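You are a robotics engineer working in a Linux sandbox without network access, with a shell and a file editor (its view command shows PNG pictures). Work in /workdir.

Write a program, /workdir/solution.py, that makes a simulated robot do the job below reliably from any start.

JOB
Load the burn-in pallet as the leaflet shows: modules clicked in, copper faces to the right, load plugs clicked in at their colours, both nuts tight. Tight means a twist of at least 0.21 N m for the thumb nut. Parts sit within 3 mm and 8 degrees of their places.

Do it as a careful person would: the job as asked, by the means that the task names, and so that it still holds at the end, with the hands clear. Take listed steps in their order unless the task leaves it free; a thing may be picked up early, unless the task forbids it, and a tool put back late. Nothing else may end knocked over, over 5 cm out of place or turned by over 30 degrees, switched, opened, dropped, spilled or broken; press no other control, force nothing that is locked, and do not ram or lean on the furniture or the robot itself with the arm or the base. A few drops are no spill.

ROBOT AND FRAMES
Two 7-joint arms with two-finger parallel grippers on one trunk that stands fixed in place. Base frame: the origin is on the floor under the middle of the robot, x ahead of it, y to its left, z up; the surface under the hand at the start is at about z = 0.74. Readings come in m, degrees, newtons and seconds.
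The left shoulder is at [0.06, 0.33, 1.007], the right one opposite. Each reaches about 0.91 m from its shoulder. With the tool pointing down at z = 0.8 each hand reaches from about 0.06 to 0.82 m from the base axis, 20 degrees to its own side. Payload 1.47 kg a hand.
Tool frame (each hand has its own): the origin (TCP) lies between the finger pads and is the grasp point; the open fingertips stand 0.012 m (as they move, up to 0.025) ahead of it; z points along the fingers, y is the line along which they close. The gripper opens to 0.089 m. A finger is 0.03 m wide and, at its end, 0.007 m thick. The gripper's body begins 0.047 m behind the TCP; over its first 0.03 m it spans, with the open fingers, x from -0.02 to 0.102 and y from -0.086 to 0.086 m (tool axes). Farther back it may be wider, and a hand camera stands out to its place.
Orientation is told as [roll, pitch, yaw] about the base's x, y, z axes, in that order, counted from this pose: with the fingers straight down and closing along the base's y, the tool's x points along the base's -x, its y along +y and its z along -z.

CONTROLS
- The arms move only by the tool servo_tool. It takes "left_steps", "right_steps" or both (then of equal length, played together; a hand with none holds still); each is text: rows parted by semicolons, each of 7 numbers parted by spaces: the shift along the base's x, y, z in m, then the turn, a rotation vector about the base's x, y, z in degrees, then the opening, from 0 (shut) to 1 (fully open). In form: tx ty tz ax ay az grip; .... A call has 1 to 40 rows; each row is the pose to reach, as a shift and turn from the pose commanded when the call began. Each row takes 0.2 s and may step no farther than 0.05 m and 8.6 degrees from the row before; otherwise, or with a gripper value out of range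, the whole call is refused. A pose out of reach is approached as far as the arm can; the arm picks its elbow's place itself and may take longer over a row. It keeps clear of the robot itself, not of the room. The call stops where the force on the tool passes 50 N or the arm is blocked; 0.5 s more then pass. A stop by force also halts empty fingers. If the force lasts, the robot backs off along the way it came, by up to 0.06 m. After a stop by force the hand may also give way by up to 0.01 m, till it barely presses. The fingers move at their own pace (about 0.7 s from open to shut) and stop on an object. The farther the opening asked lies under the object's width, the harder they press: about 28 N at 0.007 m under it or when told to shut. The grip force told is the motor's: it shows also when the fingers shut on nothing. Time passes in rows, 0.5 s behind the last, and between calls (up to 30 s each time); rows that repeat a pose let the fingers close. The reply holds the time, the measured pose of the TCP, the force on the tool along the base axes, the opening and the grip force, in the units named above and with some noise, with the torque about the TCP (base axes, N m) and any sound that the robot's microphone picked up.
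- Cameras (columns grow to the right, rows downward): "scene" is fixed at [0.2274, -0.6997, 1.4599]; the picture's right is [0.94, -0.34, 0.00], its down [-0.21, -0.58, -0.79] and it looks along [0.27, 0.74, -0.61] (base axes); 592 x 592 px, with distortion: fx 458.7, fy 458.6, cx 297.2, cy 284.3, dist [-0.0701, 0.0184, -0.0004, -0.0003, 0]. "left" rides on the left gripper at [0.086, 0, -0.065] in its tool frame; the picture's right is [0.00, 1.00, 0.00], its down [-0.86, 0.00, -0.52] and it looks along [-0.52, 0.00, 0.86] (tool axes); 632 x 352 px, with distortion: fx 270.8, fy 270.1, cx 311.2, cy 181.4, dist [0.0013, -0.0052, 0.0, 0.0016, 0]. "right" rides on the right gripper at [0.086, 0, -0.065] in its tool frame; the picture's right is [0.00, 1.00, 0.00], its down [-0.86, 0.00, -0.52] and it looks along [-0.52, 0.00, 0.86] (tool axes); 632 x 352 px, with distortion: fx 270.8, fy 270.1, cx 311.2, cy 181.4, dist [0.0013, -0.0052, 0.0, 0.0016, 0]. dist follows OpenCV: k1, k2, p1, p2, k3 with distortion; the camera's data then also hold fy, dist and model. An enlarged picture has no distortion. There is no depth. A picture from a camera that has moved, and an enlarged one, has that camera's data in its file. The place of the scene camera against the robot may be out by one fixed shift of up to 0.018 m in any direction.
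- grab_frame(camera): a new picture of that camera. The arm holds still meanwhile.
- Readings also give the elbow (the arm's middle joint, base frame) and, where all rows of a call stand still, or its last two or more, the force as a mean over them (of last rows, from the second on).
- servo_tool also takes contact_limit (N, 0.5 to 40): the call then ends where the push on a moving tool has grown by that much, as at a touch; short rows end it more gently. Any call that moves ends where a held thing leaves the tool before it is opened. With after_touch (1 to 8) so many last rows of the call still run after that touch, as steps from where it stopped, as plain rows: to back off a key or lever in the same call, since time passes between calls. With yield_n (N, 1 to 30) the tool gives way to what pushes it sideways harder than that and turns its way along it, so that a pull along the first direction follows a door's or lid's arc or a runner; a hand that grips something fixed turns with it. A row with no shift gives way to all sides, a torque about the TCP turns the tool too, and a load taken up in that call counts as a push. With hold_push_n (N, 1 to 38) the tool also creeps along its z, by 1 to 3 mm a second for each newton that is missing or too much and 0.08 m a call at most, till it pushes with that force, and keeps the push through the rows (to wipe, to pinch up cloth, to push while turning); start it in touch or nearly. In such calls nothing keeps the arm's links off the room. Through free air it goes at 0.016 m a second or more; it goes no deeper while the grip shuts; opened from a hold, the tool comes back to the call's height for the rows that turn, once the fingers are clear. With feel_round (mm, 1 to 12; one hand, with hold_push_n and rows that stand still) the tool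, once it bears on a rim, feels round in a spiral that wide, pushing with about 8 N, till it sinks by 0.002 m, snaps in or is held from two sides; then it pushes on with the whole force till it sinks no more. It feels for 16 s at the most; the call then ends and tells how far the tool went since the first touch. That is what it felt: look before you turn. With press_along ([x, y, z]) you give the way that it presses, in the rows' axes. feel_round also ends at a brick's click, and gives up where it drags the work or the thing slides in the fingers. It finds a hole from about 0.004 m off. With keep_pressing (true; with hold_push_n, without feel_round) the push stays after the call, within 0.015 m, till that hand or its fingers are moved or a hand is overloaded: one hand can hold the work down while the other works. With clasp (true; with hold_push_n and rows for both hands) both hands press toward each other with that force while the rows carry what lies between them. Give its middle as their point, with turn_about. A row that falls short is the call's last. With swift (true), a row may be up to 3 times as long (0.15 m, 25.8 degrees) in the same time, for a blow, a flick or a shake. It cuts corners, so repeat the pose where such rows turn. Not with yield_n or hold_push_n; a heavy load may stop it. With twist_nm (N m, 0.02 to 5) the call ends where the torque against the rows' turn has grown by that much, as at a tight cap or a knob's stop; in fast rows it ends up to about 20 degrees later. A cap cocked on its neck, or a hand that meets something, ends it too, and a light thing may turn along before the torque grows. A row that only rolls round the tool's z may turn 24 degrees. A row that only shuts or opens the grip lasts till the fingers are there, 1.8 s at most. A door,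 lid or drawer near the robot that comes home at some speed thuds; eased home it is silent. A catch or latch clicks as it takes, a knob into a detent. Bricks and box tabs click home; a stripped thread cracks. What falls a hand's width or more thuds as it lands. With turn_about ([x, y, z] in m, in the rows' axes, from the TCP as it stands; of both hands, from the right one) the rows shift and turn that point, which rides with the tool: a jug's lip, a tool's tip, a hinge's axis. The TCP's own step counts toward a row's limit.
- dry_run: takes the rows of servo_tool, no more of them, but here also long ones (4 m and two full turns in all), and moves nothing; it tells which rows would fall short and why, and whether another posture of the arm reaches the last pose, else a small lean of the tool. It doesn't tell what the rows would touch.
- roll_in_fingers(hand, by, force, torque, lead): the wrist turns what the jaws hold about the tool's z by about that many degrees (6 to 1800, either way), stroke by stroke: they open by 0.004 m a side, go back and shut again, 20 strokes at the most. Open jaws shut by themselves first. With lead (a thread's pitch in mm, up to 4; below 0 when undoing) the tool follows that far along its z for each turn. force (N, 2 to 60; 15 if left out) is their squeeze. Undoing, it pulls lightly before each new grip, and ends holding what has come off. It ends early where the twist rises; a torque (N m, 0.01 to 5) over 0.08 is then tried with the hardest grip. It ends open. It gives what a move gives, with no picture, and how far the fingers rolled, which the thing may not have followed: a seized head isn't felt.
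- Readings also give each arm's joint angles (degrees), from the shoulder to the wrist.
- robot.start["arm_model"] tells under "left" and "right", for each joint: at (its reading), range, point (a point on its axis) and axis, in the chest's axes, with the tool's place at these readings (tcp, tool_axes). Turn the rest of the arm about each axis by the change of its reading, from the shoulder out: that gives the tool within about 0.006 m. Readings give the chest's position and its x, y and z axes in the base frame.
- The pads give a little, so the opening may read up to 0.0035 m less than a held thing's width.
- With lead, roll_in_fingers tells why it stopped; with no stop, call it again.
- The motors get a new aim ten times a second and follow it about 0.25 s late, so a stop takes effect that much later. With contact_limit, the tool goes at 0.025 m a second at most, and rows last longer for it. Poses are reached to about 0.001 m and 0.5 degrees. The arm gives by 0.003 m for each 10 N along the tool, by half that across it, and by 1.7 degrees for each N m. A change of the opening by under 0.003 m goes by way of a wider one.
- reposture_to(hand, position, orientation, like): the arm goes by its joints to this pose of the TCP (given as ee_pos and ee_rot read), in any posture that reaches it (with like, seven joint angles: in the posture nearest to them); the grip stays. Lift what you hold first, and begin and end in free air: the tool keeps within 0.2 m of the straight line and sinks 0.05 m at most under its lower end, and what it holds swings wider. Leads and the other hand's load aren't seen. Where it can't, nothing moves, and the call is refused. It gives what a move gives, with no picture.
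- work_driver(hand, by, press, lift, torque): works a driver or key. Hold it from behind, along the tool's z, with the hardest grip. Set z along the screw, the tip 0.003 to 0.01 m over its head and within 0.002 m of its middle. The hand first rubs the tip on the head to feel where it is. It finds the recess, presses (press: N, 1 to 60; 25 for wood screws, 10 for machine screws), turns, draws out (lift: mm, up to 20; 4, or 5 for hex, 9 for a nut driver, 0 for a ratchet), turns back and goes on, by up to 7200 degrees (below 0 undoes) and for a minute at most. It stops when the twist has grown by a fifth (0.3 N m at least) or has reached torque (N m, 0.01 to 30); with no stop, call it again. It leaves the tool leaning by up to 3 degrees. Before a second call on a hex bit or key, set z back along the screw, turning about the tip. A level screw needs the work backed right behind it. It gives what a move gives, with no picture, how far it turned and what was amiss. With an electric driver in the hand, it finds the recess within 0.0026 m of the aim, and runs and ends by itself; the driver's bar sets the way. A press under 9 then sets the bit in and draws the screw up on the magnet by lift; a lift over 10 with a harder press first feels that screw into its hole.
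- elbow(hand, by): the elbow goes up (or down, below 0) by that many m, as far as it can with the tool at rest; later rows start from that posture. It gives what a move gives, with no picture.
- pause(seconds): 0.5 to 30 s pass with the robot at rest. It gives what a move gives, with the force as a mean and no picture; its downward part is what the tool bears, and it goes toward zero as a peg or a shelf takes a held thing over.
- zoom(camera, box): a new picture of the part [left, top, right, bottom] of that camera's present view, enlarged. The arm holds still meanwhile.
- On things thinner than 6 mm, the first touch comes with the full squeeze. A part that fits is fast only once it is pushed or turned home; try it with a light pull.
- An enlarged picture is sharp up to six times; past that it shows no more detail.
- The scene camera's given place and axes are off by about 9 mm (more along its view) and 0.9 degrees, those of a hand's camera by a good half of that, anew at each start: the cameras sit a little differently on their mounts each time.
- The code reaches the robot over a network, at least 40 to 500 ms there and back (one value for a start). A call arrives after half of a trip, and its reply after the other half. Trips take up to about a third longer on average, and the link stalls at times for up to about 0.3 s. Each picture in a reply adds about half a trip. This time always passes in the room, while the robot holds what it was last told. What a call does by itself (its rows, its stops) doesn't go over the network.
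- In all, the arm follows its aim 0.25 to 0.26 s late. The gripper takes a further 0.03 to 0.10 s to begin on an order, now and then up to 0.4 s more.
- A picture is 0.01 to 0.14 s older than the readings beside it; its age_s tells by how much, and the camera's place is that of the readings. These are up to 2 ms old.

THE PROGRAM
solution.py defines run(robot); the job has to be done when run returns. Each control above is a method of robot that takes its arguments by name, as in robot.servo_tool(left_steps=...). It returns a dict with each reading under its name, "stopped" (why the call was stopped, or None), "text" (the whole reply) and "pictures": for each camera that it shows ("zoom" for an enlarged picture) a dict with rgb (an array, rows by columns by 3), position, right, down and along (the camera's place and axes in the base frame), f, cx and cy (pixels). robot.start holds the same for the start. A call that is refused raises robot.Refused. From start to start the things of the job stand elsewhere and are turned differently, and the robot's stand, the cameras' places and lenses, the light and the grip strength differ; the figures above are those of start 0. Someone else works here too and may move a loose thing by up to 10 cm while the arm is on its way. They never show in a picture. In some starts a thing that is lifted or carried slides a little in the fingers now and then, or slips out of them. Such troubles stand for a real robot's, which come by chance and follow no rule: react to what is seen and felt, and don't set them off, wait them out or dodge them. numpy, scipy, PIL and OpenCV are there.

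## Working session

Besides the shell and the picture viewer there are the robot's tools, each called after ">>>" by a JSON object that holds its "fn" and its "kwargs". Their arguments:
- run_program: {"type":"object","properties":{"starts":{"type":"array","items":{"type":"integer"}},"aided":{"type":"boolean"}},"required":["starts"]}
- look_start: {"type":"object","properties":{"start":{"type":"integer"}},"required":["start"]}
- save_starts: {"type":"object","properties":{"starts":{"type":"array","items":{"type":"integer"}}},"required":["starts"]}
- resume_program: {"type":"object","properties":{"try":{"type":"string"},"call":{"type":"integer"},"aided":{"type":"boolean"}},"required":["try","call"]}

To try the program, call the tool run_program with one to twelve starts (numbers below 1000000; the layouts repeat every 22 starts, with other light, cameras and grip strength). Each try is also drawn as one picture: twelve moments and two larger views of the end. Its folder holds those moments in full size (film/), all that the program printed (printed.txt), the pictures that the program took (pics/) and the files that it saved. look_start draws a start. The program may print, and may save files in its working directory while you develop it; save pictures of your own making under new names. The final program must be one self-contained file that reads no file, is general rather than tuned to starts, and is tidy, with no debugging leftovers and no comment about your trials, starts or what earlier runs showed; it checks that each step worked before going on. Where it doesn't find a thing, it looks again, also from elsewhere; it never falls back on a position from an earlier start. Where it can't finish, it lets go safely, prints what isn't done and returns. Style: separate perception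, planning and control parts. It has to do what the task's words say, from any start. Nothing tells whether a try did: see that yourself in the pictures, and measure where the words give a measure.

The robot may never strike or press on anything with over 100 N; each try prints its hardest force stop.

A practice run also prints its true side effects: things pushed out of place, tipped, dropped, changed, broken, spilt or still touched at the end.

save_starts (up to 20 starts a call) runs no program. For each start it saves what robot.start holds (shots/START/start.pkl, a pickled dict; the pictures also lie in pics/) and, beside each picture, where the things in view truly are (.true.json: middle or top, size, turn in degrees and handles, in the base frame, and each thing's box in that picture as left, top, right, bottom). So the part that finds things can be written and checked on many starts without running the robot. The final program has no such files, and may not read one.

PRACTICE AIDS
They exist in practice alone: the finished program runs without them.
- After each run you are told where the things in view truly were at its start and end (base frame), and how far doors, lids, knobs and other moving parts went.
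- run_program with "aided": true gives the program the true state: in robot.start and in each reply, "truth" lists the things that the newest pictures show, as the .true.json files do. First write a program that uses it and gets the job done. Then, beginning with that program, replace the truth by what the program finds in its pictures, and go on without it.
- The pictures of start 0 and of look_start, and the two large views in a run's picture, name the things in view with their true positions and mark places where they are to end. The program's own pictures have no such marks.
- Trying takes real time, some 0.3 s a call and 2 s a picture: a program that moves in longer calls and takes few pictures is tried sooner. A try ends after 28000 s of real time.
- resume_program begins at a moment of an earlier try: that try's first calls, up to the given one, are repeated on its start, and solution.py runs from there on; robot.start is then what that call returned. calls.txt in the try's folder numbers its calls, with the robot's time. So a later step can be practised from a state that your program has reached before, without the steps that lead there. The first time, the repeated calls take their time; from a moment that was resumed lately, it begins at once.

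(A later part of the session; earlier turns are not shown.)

View /tmp/m.png

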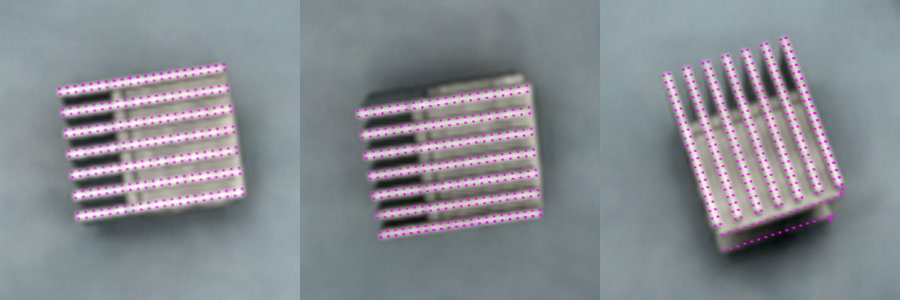

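```bash
cd /workdir; cat src/36_bench.py; cat src/54_scout.py
```

```text
# =============================================================================
# Perception: the state of the bench
# =============================================================================

ROUGH_FLOOR = 0.74
CHART, FINE_CHART = Chart(*AREA, 0.002), Chart(*AREA, 0.001)
CLUTTER_LEVELS = np.arange(0.0, 0.081, 0.01)
LEAFLET_SLOPE, LEAFLET_TOP, LEAFLET_SKEW = 1.74, 0.27, 0.035
DOUBTFUL, PALLET_IN_PLACE = 0.35, 0.5
FLAT_BONUS, FOREIGN_PENALTY, MISS_PENALTY = 0.12, 0.18, 0.04


class Bench:
    """Where the known things are, and how high everything else stands above the bench."""

    def __init__(self, pallet, sockets):
        self.floor, self.sockets = pallet.p[2], sockets
        self.pallet = Thing(PALLET, pallet)
        self.things = [self.pallet]
        self.surface, self.foreign = np.zeros(CHART.shape, bool), {}
        self.leaflets, self.clutter = np.zeros((2, *CHART.shape), np.float32)
        self.failed_reaches, self.misses = [], []

    def of_kind(self, kind):
        return [thing for thing in self.things if thing.kind is kind]

    def loose(self, kind, colour=""):
        return [thing for thing in self.of_kind(kind) if thing.holder is not self.pallet and thing.colour == colour]

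    def seated(self, *kinds):
        return [thing for thing in self.things if thing.kind in kinds and thing.holder is self.pallet]

    def empty_seats(self, kind):
        taken = [self.pallet.pose.inverse()(thing.middle)[0] / MM for thing in self.seated(kind)]
        return [x for x in FITTINGS[kind].xs if all(abs(x - other) > 10 for other in taken)]

    def lacking(self, kind):
        """One entry for each thing of a kind that is not known: its colour, if it has one."""
        if kind is PLUG:
            return [colour for colour in COLOURS if all(thing.colour != colour for thing in self.things)]
        return [""] * (PARTS.get(kind, 1) - len(self.of_kind(kind)))

    def has_room_for(self, thing, rivals):
        return thing.colour in self.lacking(thing.kind) and not any(map(thing.overlaps, rivals))

    def is_on_pallet(self, thing):
        return (np.abs(self.pallet.pose.inverse()(thing.corners)[:, :2]) / MM < PALLET.high[:2]).all(axis=1).any()

    def is_in_seat(self, thing):
        kind, fitting, pose = thing.kind, FITTINGS[thing.kind], self.pallet.pose.inverse() * thing.pose
        offsets = [pose(kind.middle) - fitting.seat(x)(kind.middle) for x in self.empty_seats(kind)]
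        near = any(np.hypot(x, y) < 0.003 and -0.003 - fitting.thread * MM < z < 0.0025 for x, y, z in offsets)
        return near and min(twin.gap(Pose())[1] for twin in kind.twin_poses(pose)) < 9

    def put(self, thing, pose):
        """Note a thing's new pose, and that of all it holds."""
        for held in self.things:
            if held.holder is thing:
                held.pose = pose * thing.pose.inverse() * held.pose
        thing.pose = pose

    def forget(self, thing):
        self.things = [other for other in self.things if thing not in (other, other.holder)]

    @cached_property
    def leaflet_covers(self):
        """Steps of boxes that lie inside the leaflets."""
        boxes = []
        for level in np.arange(0.02, LEAFLET_TOP, 0.02):
            for row, column, rows, columns, _ in cv2.connectedComponentsWithStats(np.uint8(self.leaflets.T >= level))[2][1:]:
                low, high = CHART.places([(row, column), (row + rows, column + columns)])
                boxes.append(((low[0] + LEAFLET_SKEW / 2, low[1], self.floor), (*high, self.floor + level)))
        return [(Pose(), np.array(boxes))]

    def covers(self, thing):
        """What may hide a thing from a camera."""
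        near = [other for other in self.things if other is not thing
                and np.linalg.norm(other.middle - thing.middle) < 0.06 + other.kind.shape.radius + thing.kind.shape.radius]
        return [(other.pose, other.kind.shape.solids) for other in near] + self.leaflet_covers

    def views_of(self, point, views, count=4):
        return views_of(point, views, count, self.leaflet_covers)

    def likeness(self, thing, views):
        """How well the edges and colours in the views bear a thing out."""
        shape, covers = thing.kind.shape, self.covers(thing)
        match = edge_support(shape, thing.pose, views, covers) * tone_support(shape, thing.pose, views, covers, thing.colour)
        return match * min(0.5 + 0.25 * len(views_of(thing.middle, views, 2)), 1.0)

    def relief(self, margin, without=(), clutter=True):
        """The height above the bench of whatever stands at each cell of the fine chart, grown by a margin."""
        pieces = [thing.pose(piece) for thing in self.things if thing not in without for piece in thing.kind.pieces]
        heights = np.zeros(FINE_CHART.shape, np.float32)
        for corners in sorted(pieces, key=lambda corners: corners[:, 2].max()):
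            FINE_CHART.draw(heights, corners, corners[:, 2].max() - self.floor + margin, margin)
        rest = cv2.dilate(np.maximum(self.leaflets, self.clutter * clutter), disc(margin / CHART.cell))
        return np.maximum(heights, cv2.resize(rest + margin * (rest > 0), FINE_CHART.shape[::-1]))

    def free_spots(self, without):
        """For each cell of the chart, how far the bare bench reaches around it."""
        bare = self.surface & (self.relief(0.0, without)[::2, ::2] == 0)
        return cv2.distanceTransform(np.uint8(bare), cv2.DIST_L2, 5) * CHART.cell

    def map_surface(self, views):
        """Find how far the bench reaches, and the leaflets that lean on it."""
        bare = np.any([CHART.marked(view, has_tone(view.hsv, "bench") & view.clear, self.floor) for view in views], axis=0)
        rows, columns = (np.flatnonzero(bare.sum(axis=axis) * CHART.cell > 0.25) for axis in (1, 0))
        self.surface[rows[0]:rows[-1], columns[0]:columns[-1]] = True
        white = sum(np.int32(CHART.marked(view, has_tone(view.hsv, "white") & view.clear, self.floor)) for view in views)
        seen = sum(np.int32(CHART.marked(view, view.clear, self.floor)) for view in views)
        paper = np.uint8((2 * white >= seen) & (seen > 0) & self.surface & ~bare & (self.relief(0.0)[::2, ::2] == 0))
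        for outline in cv2.findContours(cv2.morphologyEx(paper, cv2.MORPH_OPEN, disc(1)), cv2.RETR_EXTERNAL, 1)[0]:
            if min(cv2.minAreaRect(outline)[1]) * CHART.cell > 0.04 and outline[:, 0, 1].max() > rows[-1] - 10:
                card = cv2.fillConvexPoly(np.zeros(CHART.shape, np.uint8), cv2.convexHull(outline), 1)
                card[outline[:, 0, 1].min() + int(LEAFLET_SKEW / CHART.cell):] = 0
                behind_foot = np.cumsum(np.maximum.accumulate(card, axis=0), axis=0, dtype=np.float32) * CHART.cell
                self.leaflets = np.maximum(self.leaflets, np.minimum(LEAFLET_SLOPE * behind_foot, LEAFLET_TOP))

    def unexplained(self, view, relief):
        """The pixels of a view that show neither the bare bench nor anything in a relief."""
        pixels = np.dstack(np.meshgrid(*(np.arange(2, count, 4) for count in view.size)))
        known = ~CHART.lookup(self.surface, view.lift(pixels, self.floor))
        for height in np.arange(0.002, min(LEAFLET_TOP, view.pose.p[2] - self.floor), 0.006):
            known |= FINE_CHART.lookup(relief, view.lift(pixels, self.floor + height)) > height
        known = cv2.resize(np.uint8(known), tuple(view.size), interpolation=cv2.INTER_NEAREST) > 0
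        return view.clear & ~known & ~has_tone(view.hsv, "bench")

    def map_clutter(self, views):
        """Carve out the things that belong to no known kind, where the views show the bench."""
        relief = self.relief(0.005, clutter=False)
        masks = [(view, has_tone(view.hsv, "bench") & view.clear, self.unexplained(view, relief)) for view in views]
        standing = np.any([CHART.marked(view, odd, self.floor) for view, _, odd in masks], axis=0)
        heights = np.zeros(CHART.shape, np.float32)
        for level in CLUTTER_LEVELS:
            standing &= ~np.any([CHART.marked(view, bare, self.floor + level) for view, bare, _ in masks], axis=0)
            standing = cv2.morphologyEx(np.uint8(standing), cv2.MORPH_OPEN, disc(1)) > 0
            heights[standing] = level + CLUTTER_LEVELS[1]
        seen = sum(np.int32(CHART.marked(view, view.clear, self.floor)) for view in views)
        self.clutter = np.where(seen >= 2, heights, np.maximum(heights, self.clutter))

    def map_foreign(self, kinds):
        """Note where parts are unlikely to turn up: off the bench, on a leaflet or, unless one is missing now, among the clutter."""
        outside = ~ndimage.binary_erosion(self.surface, iterations=5) | (self.leaflets > 0)
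        cluttered = cv2.dilate(self.clutter, disc(0.04 / CHART.cell)) > 0
        self.foreign.update({kind: outside if self.lacking(kind) else outside | cluttered for kind in kinds})

    def unknown_spots(self, reach):
        """Points round which all the clutter lies, the highest share of it first."""
        left, spots = np.float32(self.clutter > 0), []
        while left.sum() * CHART.cell ** 2 > 2e-4:
            share = cv2.blur(left, (int(reach / CHART.cell),) * 2) * left
            spots.append(np.array([*CHART.places(np.unravel_index(share.argmax(), share.shape)), self.floor]))
            left[np.linalg.norm(CHART.points() - spots[-1][:2], axis=2) < reach] = 0.0
        return spots

    def shows(self, thing, views):
        """Whether the views show a thing where it is believed to be."""
        return refit(thing.kind, thing.pose, views, self.covers(thing), 0.002, 2.0)[1] > DOUBTFUL

    def confirm(self, thing, views, shift=0.004, degrees=4.0):
        """Refit a thing to the views; False if they show that it is no longer there."""
        pose, match = refit(thing.kind, thing.pose, views, self.covers(thing), shift, degrees)
        if match > DOUBTFUL:
            self.put(thing, right_way_round(thing.kind, pose, views, self.covers(thing)))
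        return match > DOUBTFUL

    def follow_pallet(self, views):
        """Refit the pallet, as far as the views show it; False if they show that it has gone."""
        pallet, covers = self.pallet, self.covers(self.pallet)
        if sum(scan.count for scan in scan_edges(PALLET.shape, pallet.pose, views, MM, covers)) < 60:
            return True
        pose = fit_shape(PALLET.shape, pallet.pose, views, slack((0.001, 0.001, 0), (0, 0, 0.2)), covers=covers)
        if edge_support(PALLET.shape, pose, views, covers) < PALLET_IN_PLACE:
            return self.confirm(pallet, views, 0.01, 4.0)
        self.put(pallet, pose)
        return True

    def find_pallet(self, views):
        """Find the pallet after it has been moved; False if the views do not show it."""
        before = self.pallet.pose
        self.put(self.pallet, min(guess_pallet(views, self.floor), key=lambda pose: pose.gap(before)[1]))
        if not self.confirm(self.pallet, views, 0.016, 4.0):
            self.put(self.pallet, before)
            return False
        return True

    def update(self, views, low, high):
        """Bring a part of the bench up to date, as far as things lie as usual."""
        for thing in list(self.things):
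            near = self.views_of(thing.middle, views)
            inside = ((thing.middle[:2] > low) & (thing.middle[:2] < high)).all()
            if inside and len(near) > 1 and self.pallet not in (thing, thing.holder) and not self.confirm(thing, near):
                self.forget(thing)
        self.search(views, low, high, caution=0.15)
        self.map_clutter(views)

    def search(self, views, low=AREA[0], high=AREA[1], caution=0.0):
        """Look for the missing things that lie as usual in a part of the bench."""
        chart = Chart(np.maximum(low, AREA[0]), np.minimum(high, AREA[1]), CHART.cell)
        points = chart.points()
        allowed = CHART.lookup(self.surface, points) & (FINE_CHART.lookup(self.relief(0.0, clutter=False), points) == 0)
        found = [(match, Thing(kind, pose)) for kind in (RACK, *PARTS) if self.lacking(kind) for pose, match
                 in detect(kind, views, chart, self.floor, allowed, len(self.lacking(kind)), self.leaflet_covers)]
        self.add(found, views, caution)
        self.add(self.racked_plugs(views), views, caution)

    def racked_plugs(self, views):
        for rack, y in grid(self.of_kind(RACK), RACK_Y):
            plug = Thing(PLUG, rack.pose * Pose(np.array([0, y, RACK_TOP]) * MM), holder=rack)
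            plug.pose, match = settle_on_edges(PLUG, plug.pose, self.views_of(plug.middle, views), self.covers(plug), shift=0.002)
            yield match, plug

    def add(self, found, views, caution):
        """Take in the likeliest of the things found, as far as they are missing and leave each other room."""
        for _, thing in sorted(found, key=lambda entry: -entry[0]):
            near = self.views_of(thing.middle, views)
            thing.pose = right_way_round(thing.kind, thing.pose, near, self.covers(thing))
            if thing.kind is PLUG:
                thing.colour = plug_colour(thing.pose, near, self.covers(thing))
            rivals = [other for other in self.things if other is not thing.holder]
            if self.has_room_for(thing, rivals) and self.likeness(thing, near) > thing.kind.sure + caution:
                self.things.append(thing)

    def misses_near(self, thing):
        """How often a part has been given up at about the place of a thing."""
        return sum(np.linalg.norm(thing.middle - miss) < SAME_PLACE for miss in self.misses)

    def merit(self, guess, views):
        """The likeness of a guess, less what speaks against its place."""
        is_foreign = CHART.lookup(self.foreign[guess.kind], guess.middle)
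        return self.likeness(guess, views) - FOREIGN_PENALTY * is_foreign - MISS_PENALTY * self.misses_near(guess)

    def hunt(self, kind, colour, views, point, reach):
        """Guesses at a missing part near a point, however it lies, each with its merit."""
        reliefs = cv2.erode(self.relief(0.0, clutter=False), disc(3)), self.relief(0.004)
        poses = Hunt(kind, colour, views, *reliefs, self.floor).likely_poses(Chart(point - reach, point + reach, 0.004))
        seats = [self.pallet.pose * FITTINGS[kind].seat(x) for x in self.empty_seats(kind)]
        poses += [seat.raised(level * MM) for seat in seats if np.abs(seat.p - point)[:2].max() < reach
                  for level in np.arange(-FITTINGS[kind].thread, 11, 4)]
        tilted = [Thing(kind, fit_freely(kind, pose, views, self.covers(Thing(kind, pose))), colour) for pose in poses]
        flat = [Thing(kind, settle_on_edges(kind, pose, views, self.covers(thing), 0.003, 4.0)[0], colour)
                for thing in tilted if (pose := kind.laid_flat(thing.pose, self.floor))]
        return [(self.merit(thing, views) + FLAT_BONUS * (thing in flat), thing)
                for thing in tilted + flat if self.has_room_for(thing, self.of_kind(kind))]

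    def hunt_everywhere(self, kind, colour, views, reach=0.1):
        """Guesses at a missing part from all over the bench, each with its merit."""
        tiles = Chart(*AREA, 2 * reach).points().reshape(-1, 2) + reach
        tiles = [np.array([*tile, self.floor]) for tile in tiles if CHART.lookup(self.surface, tile + corners_of((-reach,) * 2, (reach,) * 2)).any()]
        return [guess for tile in tiles if len(self.views_of(tile, views)) > 1
                for guess in self.hunt(kind, colour, self.views_of(tile, views), tile, reach)]

    def take_in(self, thing, views):
        """Note a part that a hunt has found. One that lies in a seat counts as loaded, unless it has to lock there."""
        if not FITTINGS[thing.kind].locks and self.is_in_seat(thing):
            thing.holder = self.pallet
        self.things.append(thing)
        self.map_clutter(views)
# =============================================================================
# Control: looking
# =============================================================================

WELL_CALIBRATED, WORTH_A_LOOK, HUNT_CAUTION = 0.6, 0.45, 0.07
LOOK_DISTANCE, LOOK_REACH, CLOSE_REACH = 0.26, 0.17, 0.04


class Scout:
    """Takes the cameras round and keeps the state of the bench true."""

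    def __init__(self, mover):
        self.mover, self.variants = mover, itertools.count()

    @property
    def bench(self):
        return self.mover.bench

    def sweep(self, hand):
        arm, views = self.mover.use(hand), []
        arm.opening = 0.0
        for pose in sweep_poses(hand):
            arm.follow(swing_path(hand, arm.target, arm.joints[6], pose) + [pose, pose])
            views.append(arm.look())
        return views

    def survey(self):
        """Find the pallet, calibrate both cameras on it, and find all else."""
        for _ in range(3):
            sweeps = {hand: self.sweep(hand) for hand in SHOULDER}
            for views in sweeps.values():
                balance_white(views)
            views = sum(sweeps.values(), [])
            pallet, close_views = self.calibrate(sweeps, guess_pallet(views, ROUGH_FLOOR))
            if pallet:
                self.mover.bench = Bench(pallet, read_labels(pallet, views + close_views))
                self.bench.map_surface(views)
                self.bench.search(views)
                self.bench.map_clutter(views)
                self.bench.map_foreign(PARTS)
                return
        raise Stuck("the pallet was not found")

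    def calibrate(self, sweeps, guesses):
        """The pallet's pose and the views taken of it, once both cameras agree on it."""
        fits, views = {}, []
        for hand in reversed(sweeps):
            self.mover.use(hand).camera.shift[:] = 0.0
            close = [self.mover.look_from(pose) for pose in calibration_poses(hand, guesses[0])]
            fits[hand], support = calibrate(guesses, close, sweeps[hand])
            if support < WELL_CALIBRATED:
                return None, []
            guesses, views = [fits[hand]], views + close
        if farthest_move(PALLET, *fits.values()) > 0.005:
            return None, []
        pallet = Pose.toward(*fits.values(), 0.5)
        for hand, fit in fits.items():
            self.mover.arms[hand].camera.shift[:] = pallet.p - fit.p
        return pallet, views

    def look_round(self, point, count=3):
        """Views of a point from several sides, by the hand that holds a load or else the nearer one."""
        mover = self.mover
        if not mover.load:
            distances = {hand: np.linalg.norm(point - SHOULDER[hand]) - 0.08 * (arm is mover.arm)
                         for hand, arm in mover.arms.items()}
            mover.use(min(distances, key=distances.get)).opening = 0.0
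        point = np.array([*point[:2], self.bench.floor + 0.02])
        poses = viewpoints(mover.arm.hand, point, LOOK_DISTANCE, count, next(self.variants), *mover.surroundings())
        return [mover.look_from(pose) for pose in poses]

    def refresh(self, point, kind):
        """Look again at all that lies round a point, and hunt there for the missing parts of a kind."""
        views = self.look_round(point)
        if not self.bench.follow_pallet(views):
            self.find_pallet()
        self.bench.update(views, point[:2] - LOOK_REACH, point[:2] + LOOK_REACH)
        for colour in self.bench.lacking(kind):
            for guess in best_guesses(self.bench.hunt(kind, colour, views, point, LOOK_REACH), WORTH_A_LOOK)[:2]:
                if self.follow_up(guess, views):
                    break

    def follow_up(self, guess, views):
        """Look at a guess from more sides, and take the part in if it is there; True if it is."""
        views = self.look_round(guess.middle) + self.bench.views_of(guess.middle, views, 2)
        found = best_guesses(self.bench.hunt(guess.kind, guess.colour, views, guess.middle, CLOSE_REACH), guess.kind.sure + HUNT_CAUTION)
        if found:
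            self.bench.take_in(found[0], views)
        return bool(found)

    def find_pallet(self):
        for _ in range(2):
            if self.bench.find_pallet(self.look_round(self.bench.pallet.middle)):
                return
        raise Stuck("the pallet was not found again")

    def searches(self, kind, colour):
        """Search for a part step by step: all over the bench, at the best guesses, and wherever something may hide it."""
        views = sum((self.sweep(hand) for hand in SHOULDER), [])
        yield self.bench.update(views, *AREA)
        for guess in best_guesses(self.bench.hunt_everywhere(kind, colour, views), DOUBTFUL)[:5]:
            yield self.follow_up(guess, views)
        halves = [self.bench.pallet.pose(side * 0.085 * X_AXIS) for side in SIDES]
        for spot in halves + self.bench.unknown_spots(LOOK_REACH * 0.7):
            yield self.refresh(spot, kind)

    def find(self, kind, colour):
        """Search until one more part of a kind and colour is known; the second time with less caution."""
        lacking = self.bench.lacking(kind).count(colour)
        for _ in range(2):
            if any(self.bench.lacking(kind).count(colour) < lacking for _ in self.searches(kind, colour)):
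                return
            self.bench.misses.clear()
            self.bench.map_foreign([kind])
        raise Stuck(f"the missing {Thing(kind, Pose(), colour)} was not found")

    def sight(self, thing, views):
        """Refit a thing to views."""
        if not self.bench.confirm(thing, views, shift=0.008, degrees=8.0):
            raise Mishap(f"the {thing} is not where it was", thing.middle)

    def sees(self, thing):
        """Whether a thing shows where it is believed to be, from here or else from other sides."""
        return self.bench.shows(thing, [self.mover.arm.look()]) or self.bench.shows(thing, self.look_round(thing.middle))
```

```bash
cd /workdir; cat src/56_handler.py
```

```text
# =============================================================================
# Control: handling a part
# =============================================================================

AS_PLANNED = 0.004
SEATED, NEARLY_SEATED = 0.002, 0.012
TIGHTENING_TORQUE, PROOF_TORQUE = 0.3, 0.28
PRESSING_FORCE, NUDGING_FORCE = 3.5, 8.0


class Handler:
    """Picks parts up, and puts them into their seats or down on the bench."""

    def __init__(self, mover, scout):
        self.mover, self.scout = mover, scout

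    @property
    def bench(self):
        return self.mover.bench

    @property
    def arm(self):
        return self.mover.arm

    def run(self, thing, carry, x):
        """Do one carry, toward the seat at x. A reach that fails is noted, so that the next plan tries another."""
        try:
            pick = self.take_hold(thing, carry)
            if pick:
                self.deliver(thing, pick, carry, x)
        except Mishap:
            self.bench.failed_reaches.append((carry.place if self.mover.load else carry.pick).tool)
            raise

    def deliver(self, thing, pick, carry, x):
        if carry.use == "slide":
            self.slide(carry)
        elif thing.kind is NUT and self.bench.is_in_seat(thing) and self.is_fast():
            self.let_go(pick, self.bench.pallet)
        else:
            self.mover.rise(0.02)
            if carry.use == "fit":
                self.fit(carry.place, x)
            else:
                self.set_down(carry.place)

    def lose(self, thing, what):
        """Give up on where a thing is: it has to be found anew."""
        self.bench.forget(thing)
        self.bench.misses.append(thing.middle)
        raise Mishap(what, thing.middle)

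    def nudge(self, thing):
        """Shift a part that cannot be picked up as it lies, and give up on where it is."""
        if stroke := Nudger(self.bench, thing).plan():
            self.bench.failed_reaches.append(stroke.start)
            arm = self.mover.use(stroke.hand)
            arm.opening = 0.0
            self.mover.hover(stroke.start)
            self.scout.sight(thing, [arm.look()])
            if self.lower(stroke.start, FINE * np.arange(3, -12 if stroke.presses else -1, -1)) < LEAST_DEPTH:
                start = arm.target.raised(-stroke.presses * PRESSING_FORCE / STIFFNESS)
                arm.follow([start], FINE)
                arm.creep([start.shifted(stroke.shift)] * 2, NUDGING_FORCE)
                arm.follow([arm.target.shifted(FINE * (Z_AXIS if stroke.presses else -unit(stroke.shift)))], FINE)
            self.mover.rise(HOVER)
        self.lose(thing, f"the {thing} could not be picked up as it lay")

    def take_hold(self, thing, carry):
        """Shut the fingers on a part; returns the stop, or None if the part lies too far from where it was planned for."""
        mover, before = self.mover, thing.pose
        if thing.kind is BAR:
            self.scout.sight(thing, self.scout.look_round(thing.middle, 2))
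        arm = mover.use(carry.hand)
        arm.opening = carry.pick.opening
        mover.hover(carry.pick.moved(thing.pose * before.inverse()).gate, 0.0)
        self.scout.sight(thing, [arm.look()])
        if farthest_move(thing.kind, before, thing.pose) > AS_PLANNED:
            return None
        pick = carry.pick.moved(thing.pose * before.inverse())
        if not mover.reach_in(pick):
            mover.withdraw(pick)
            self.lose(thing, f"the hand met something on its way to the {thing}")
        arm.set_fingers(0.0)
        view = arm.look()
        if abs(arm.width - carry.width) > 0.003:
            mover.withdraw(pick)
            self.lose(thing, f"the fingers missed the {thing}")
        held = squared_by_pads(carry.grasp.inverse(), view.tool.inverse() * pick.part)
        thing.holder, mover.load = None, Load(thing, arm.width, held, learn_looks(thing.kind, held, view))
        return pick

    def look_at_load(self):
        """Take a picture, and note how the load has slid in the fingers; returns the picture."""
        load, view = self.mover.load, self.arm.look()
        load.held = pose_in_fingers(load.looks, load.held, view)
        self.mover.check_load()
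        return view

    def line_up(self, stop, x=None):
        """Hover over a stop, on the bench or in the seat at x; returns it as load and pallet now are."""
        mover, load, pallet = self.mover, self.mover.load, self.bench.pallet
        kind = load.thing.kind
        height = HOVER if x is None else (FITTINGS[kind].entry + 10) * MM
        for _ in range(5):
            before = pallet.pose
            mover.hover(stop.tool, height)
            view = self.look_at_load()
            if x is not None and not self.bench.follow_pallet([view]):
                self.scout.find_pallet()
                mover.hover(stop.tool, height)
            part = pallet.pose * before.inverse() * stop.part
            tool = part * load.held.inverse()
            if farthest_move(kind, stop.tool * load.held, part) < AS_PLANNED and tool.gap(stop.tool)[1] < 3:
                return Stop(part, tool, stop.opening, stop.way_out)
            planner = Planner(self.bench, load.thing)
            site = planner.site(part) if x is None else planner.seat(x)
            stop = site.stop_for(self.arm.hand, load.held.inverse(), load.width)
            if not stop:
                break
        raise Mishap(f"the {load.thing} cannot be put down as it is held", load.thing.middle)

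    def let_go(self, stop, holder=None):
        thing = self.mover.load.thing
        thing.pose, thing.holder = stop.part, holder
        self.mover.withdraw(stop)

    def lower(self, tool, levels):
        """Lower the load over a tool pose through some levels, until it touches; returns how far above the pose it stops."""
        arm = self.arm
        start = arm.target.p[2] - tool.p[2]
        arm.creep([tool.raised(level) for level in (start, *(level for level in levels if level < start))])
        self.mover.check_load()
        return arm.pose.p[2] - tool.p[2]

    def set_down(self, stop):
        thing, stop = self.mover.load.thing, self.line_up(stop)
        if self.lower(stop.tool, FINE * np.arange(3, -10, -1)) > NEARLY_SEATED:
            self.mover.rise(HOVER)
            raise Mishap(f"the {thing} met something on its way down", stop.part.p)
        self.let_go(stop)

    def slide(self, carry):
        arm, thing = self.arm, self.mover.load.thing
        start, shift = arm.target, carry.place.part.p - carry.pick.part.p
        arm.creep([start.raised(0.001), start.raised(0.001).shifted(shift), start.shifted(shift)], force=8.0)
        self.let_go(replace(carry.place, part=thing.pose.shifted((arm.target.p - start.p) * (1, 1, 0))))

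    def fit(self, stop, x):
        """Put the load into the seat at x, and see that it is there."""
        thing = self.mover.load.thing
        fitting = FITTINGS[thing.kind]
        for _ in range(3):
            stop = self.line_up(stop, x)
            left = self.insert(stop.tool, fitting)
            if left < min(NEARLY_SEATED, fitting.entry * MM / 2):
                break
            self.mover.rise(fitting.entry * MM)
        else:
            raise Mishap(f"the {thing} does not go in", thing.middle)
        if fitting.clicks:
            self.arm.bear_down()
        is_home = self.screw_on() if fitting.thread else left < SEATED
        self.let_go(replace(stop, part=stop.part.raised(-fitting.thread * MM)), self.bench.pallet)
        if not (is_home and (fitting.clicks or self.scout.sees(thing))):
            self.lose(thing, f"the {thing} is not in its seat")

    def insert(self, tool, fitting):
        """Lower the load into its seat, feeling for the way in where it bears on a rim.

        Returns how far it stays above the seat: nothing once it has clicked, and all the way if it should have.
        """
        arm, clicks, entry = self.arm, self.arm.clicks, fitting.entry * MM
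        steps = FINE * np.arange(3, -5, -1)
        levels = [*(level for level in entry + steps[:6] if level > steps[0]), *steps]
        left = self.lower(tool, levels)
        for _ in range(3):
            if arm.clicks > clicks or left < SEATED:
                break
            arm.feel_round(fitting.push)
            self.mover.check_load()
            before, left = left, arm.pose.p[2] - tool.p[2]
            if arm.clicks <= clicks and left > SEATED:
                left = self.lower(arm.target.raised(-left), levels)
            if left > before - 0.001:
                break
        if not fitting.clicks:
            return left
        if arm.clicks <= clicks and left < SEATED:
            arm.push(fitting.push)
        return 0.0 if arm.clicks > clicks else entry

    def is_fast(self):
        """Try the load with a light pull."""
        start = self.arm.target
        held_back = not self.arm.creep([start.raised(0.001 * k) for k in range(1, 7)], force=2.5)
        self.arm.creep([start])
        return held_back

    def run_down(self, degrees):
        """Turn the nut between the fingers by so much at most; returns how far until it got tight, or None."""
        turned = 0.0
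        while degrees - turned > 30:
            rolled, tight = self.arm.roll(min(degrees - turned, 1800), TIGHTENING_TORQUE)
            turned += max(rolled, 90)
            if tight:
                return turned
        return None

    def screw_on(self):
        """Screw the load down its stud; True if it got tight there. A nut that binds on the way is taken off again."""
        thread, nut = 360 * FITTINGS[NUT].thread / THREAD_PITCH, self.mover.load.thing
        turned = self.run_down(thread + 720)
        if turned and turned < thread / 2:
            self.arm.roll(-turned - 540, 2 * TIGHTENING_TORQUE)
            self.arm.set_fingers(0.0)
            if not self.is_fast():
                self.mover.rise(HOVER)
                raise Mishap(f"the {nut} binds on its thread", nut.middle)
            return False
        return turned is not None

    def prove_tight(self):
        """Turn the nut between the fingers until it stands the proof torque; True if it does."""
        return self.arm.twist(PROOF_TORQUE) or (self.run_down(1440) is not None and self.arm.twist(PROOF_TORQUE))

    def push_home(self, fitting):
        """Push the part between the fingers down; True if it clicks."""
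        arm, clicks = self.arm, self.arm.clicks
        arm.set_fingers(0.0)
        arm.push(fitting.push)
        arm.bear_down()
        return arm.clicks > clicks

    def secure(self, thing):
        """Take hold of a seated part again, and turn it tight or push it home; True if that worked."""
        carry, pallet = Planner(self.bench, thing).revisit(), self.bench.pallet
        if not carry:
            return False
        before, arm = pallet.pose, self.mover.use(carry.hand)
        arm.opening = carry.pick.opening
        self.mover.hover(carry.pick.tool)
        if not self.bench.follow_pallet([arm.look()]):
            self.scout.find_pallet()
            return False
        stop = carry.pick.moved(pallet.pose * before.inverse())
        done = self.mover.reach_in(stop) and (self.prove_tight() if thing.kind is NUT else self.push_home(FITTINGS[thing.kind]))
        self.mover.withdraw(stop)
        self.bench.failed_reaches += [stop.tool] * (not done)
        return done

    def free_hand(self):
        """Put whatever is held down, on the bare bench if it can be, and forget it; returns where it was left."""
        mover, load = self.mover, self.mover.load
        if not load:
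            return []
        for _ in range(3):
            stop = mover.load and Planner(self.bench, load.thing).set_down(self.arm.hand, load.held.inverse(), load.width)
            if stop:
                try:
                    self.set_down(stop)
                except Mishap:
                    self.bench.failed_reaches.append(stop.tool)
        if mover.load:
            self.arm.creep([self.arm.target.raised(self.bench.floor - self.arm.target.p[2])])
            self.let_go(Stop(self.arm.pose * load.held, self.arm.pose, load.width + 0.01, HOVER * Z_AXIS))
        self.bench.forget(load.thing)
        return [load.thing.middle]
```

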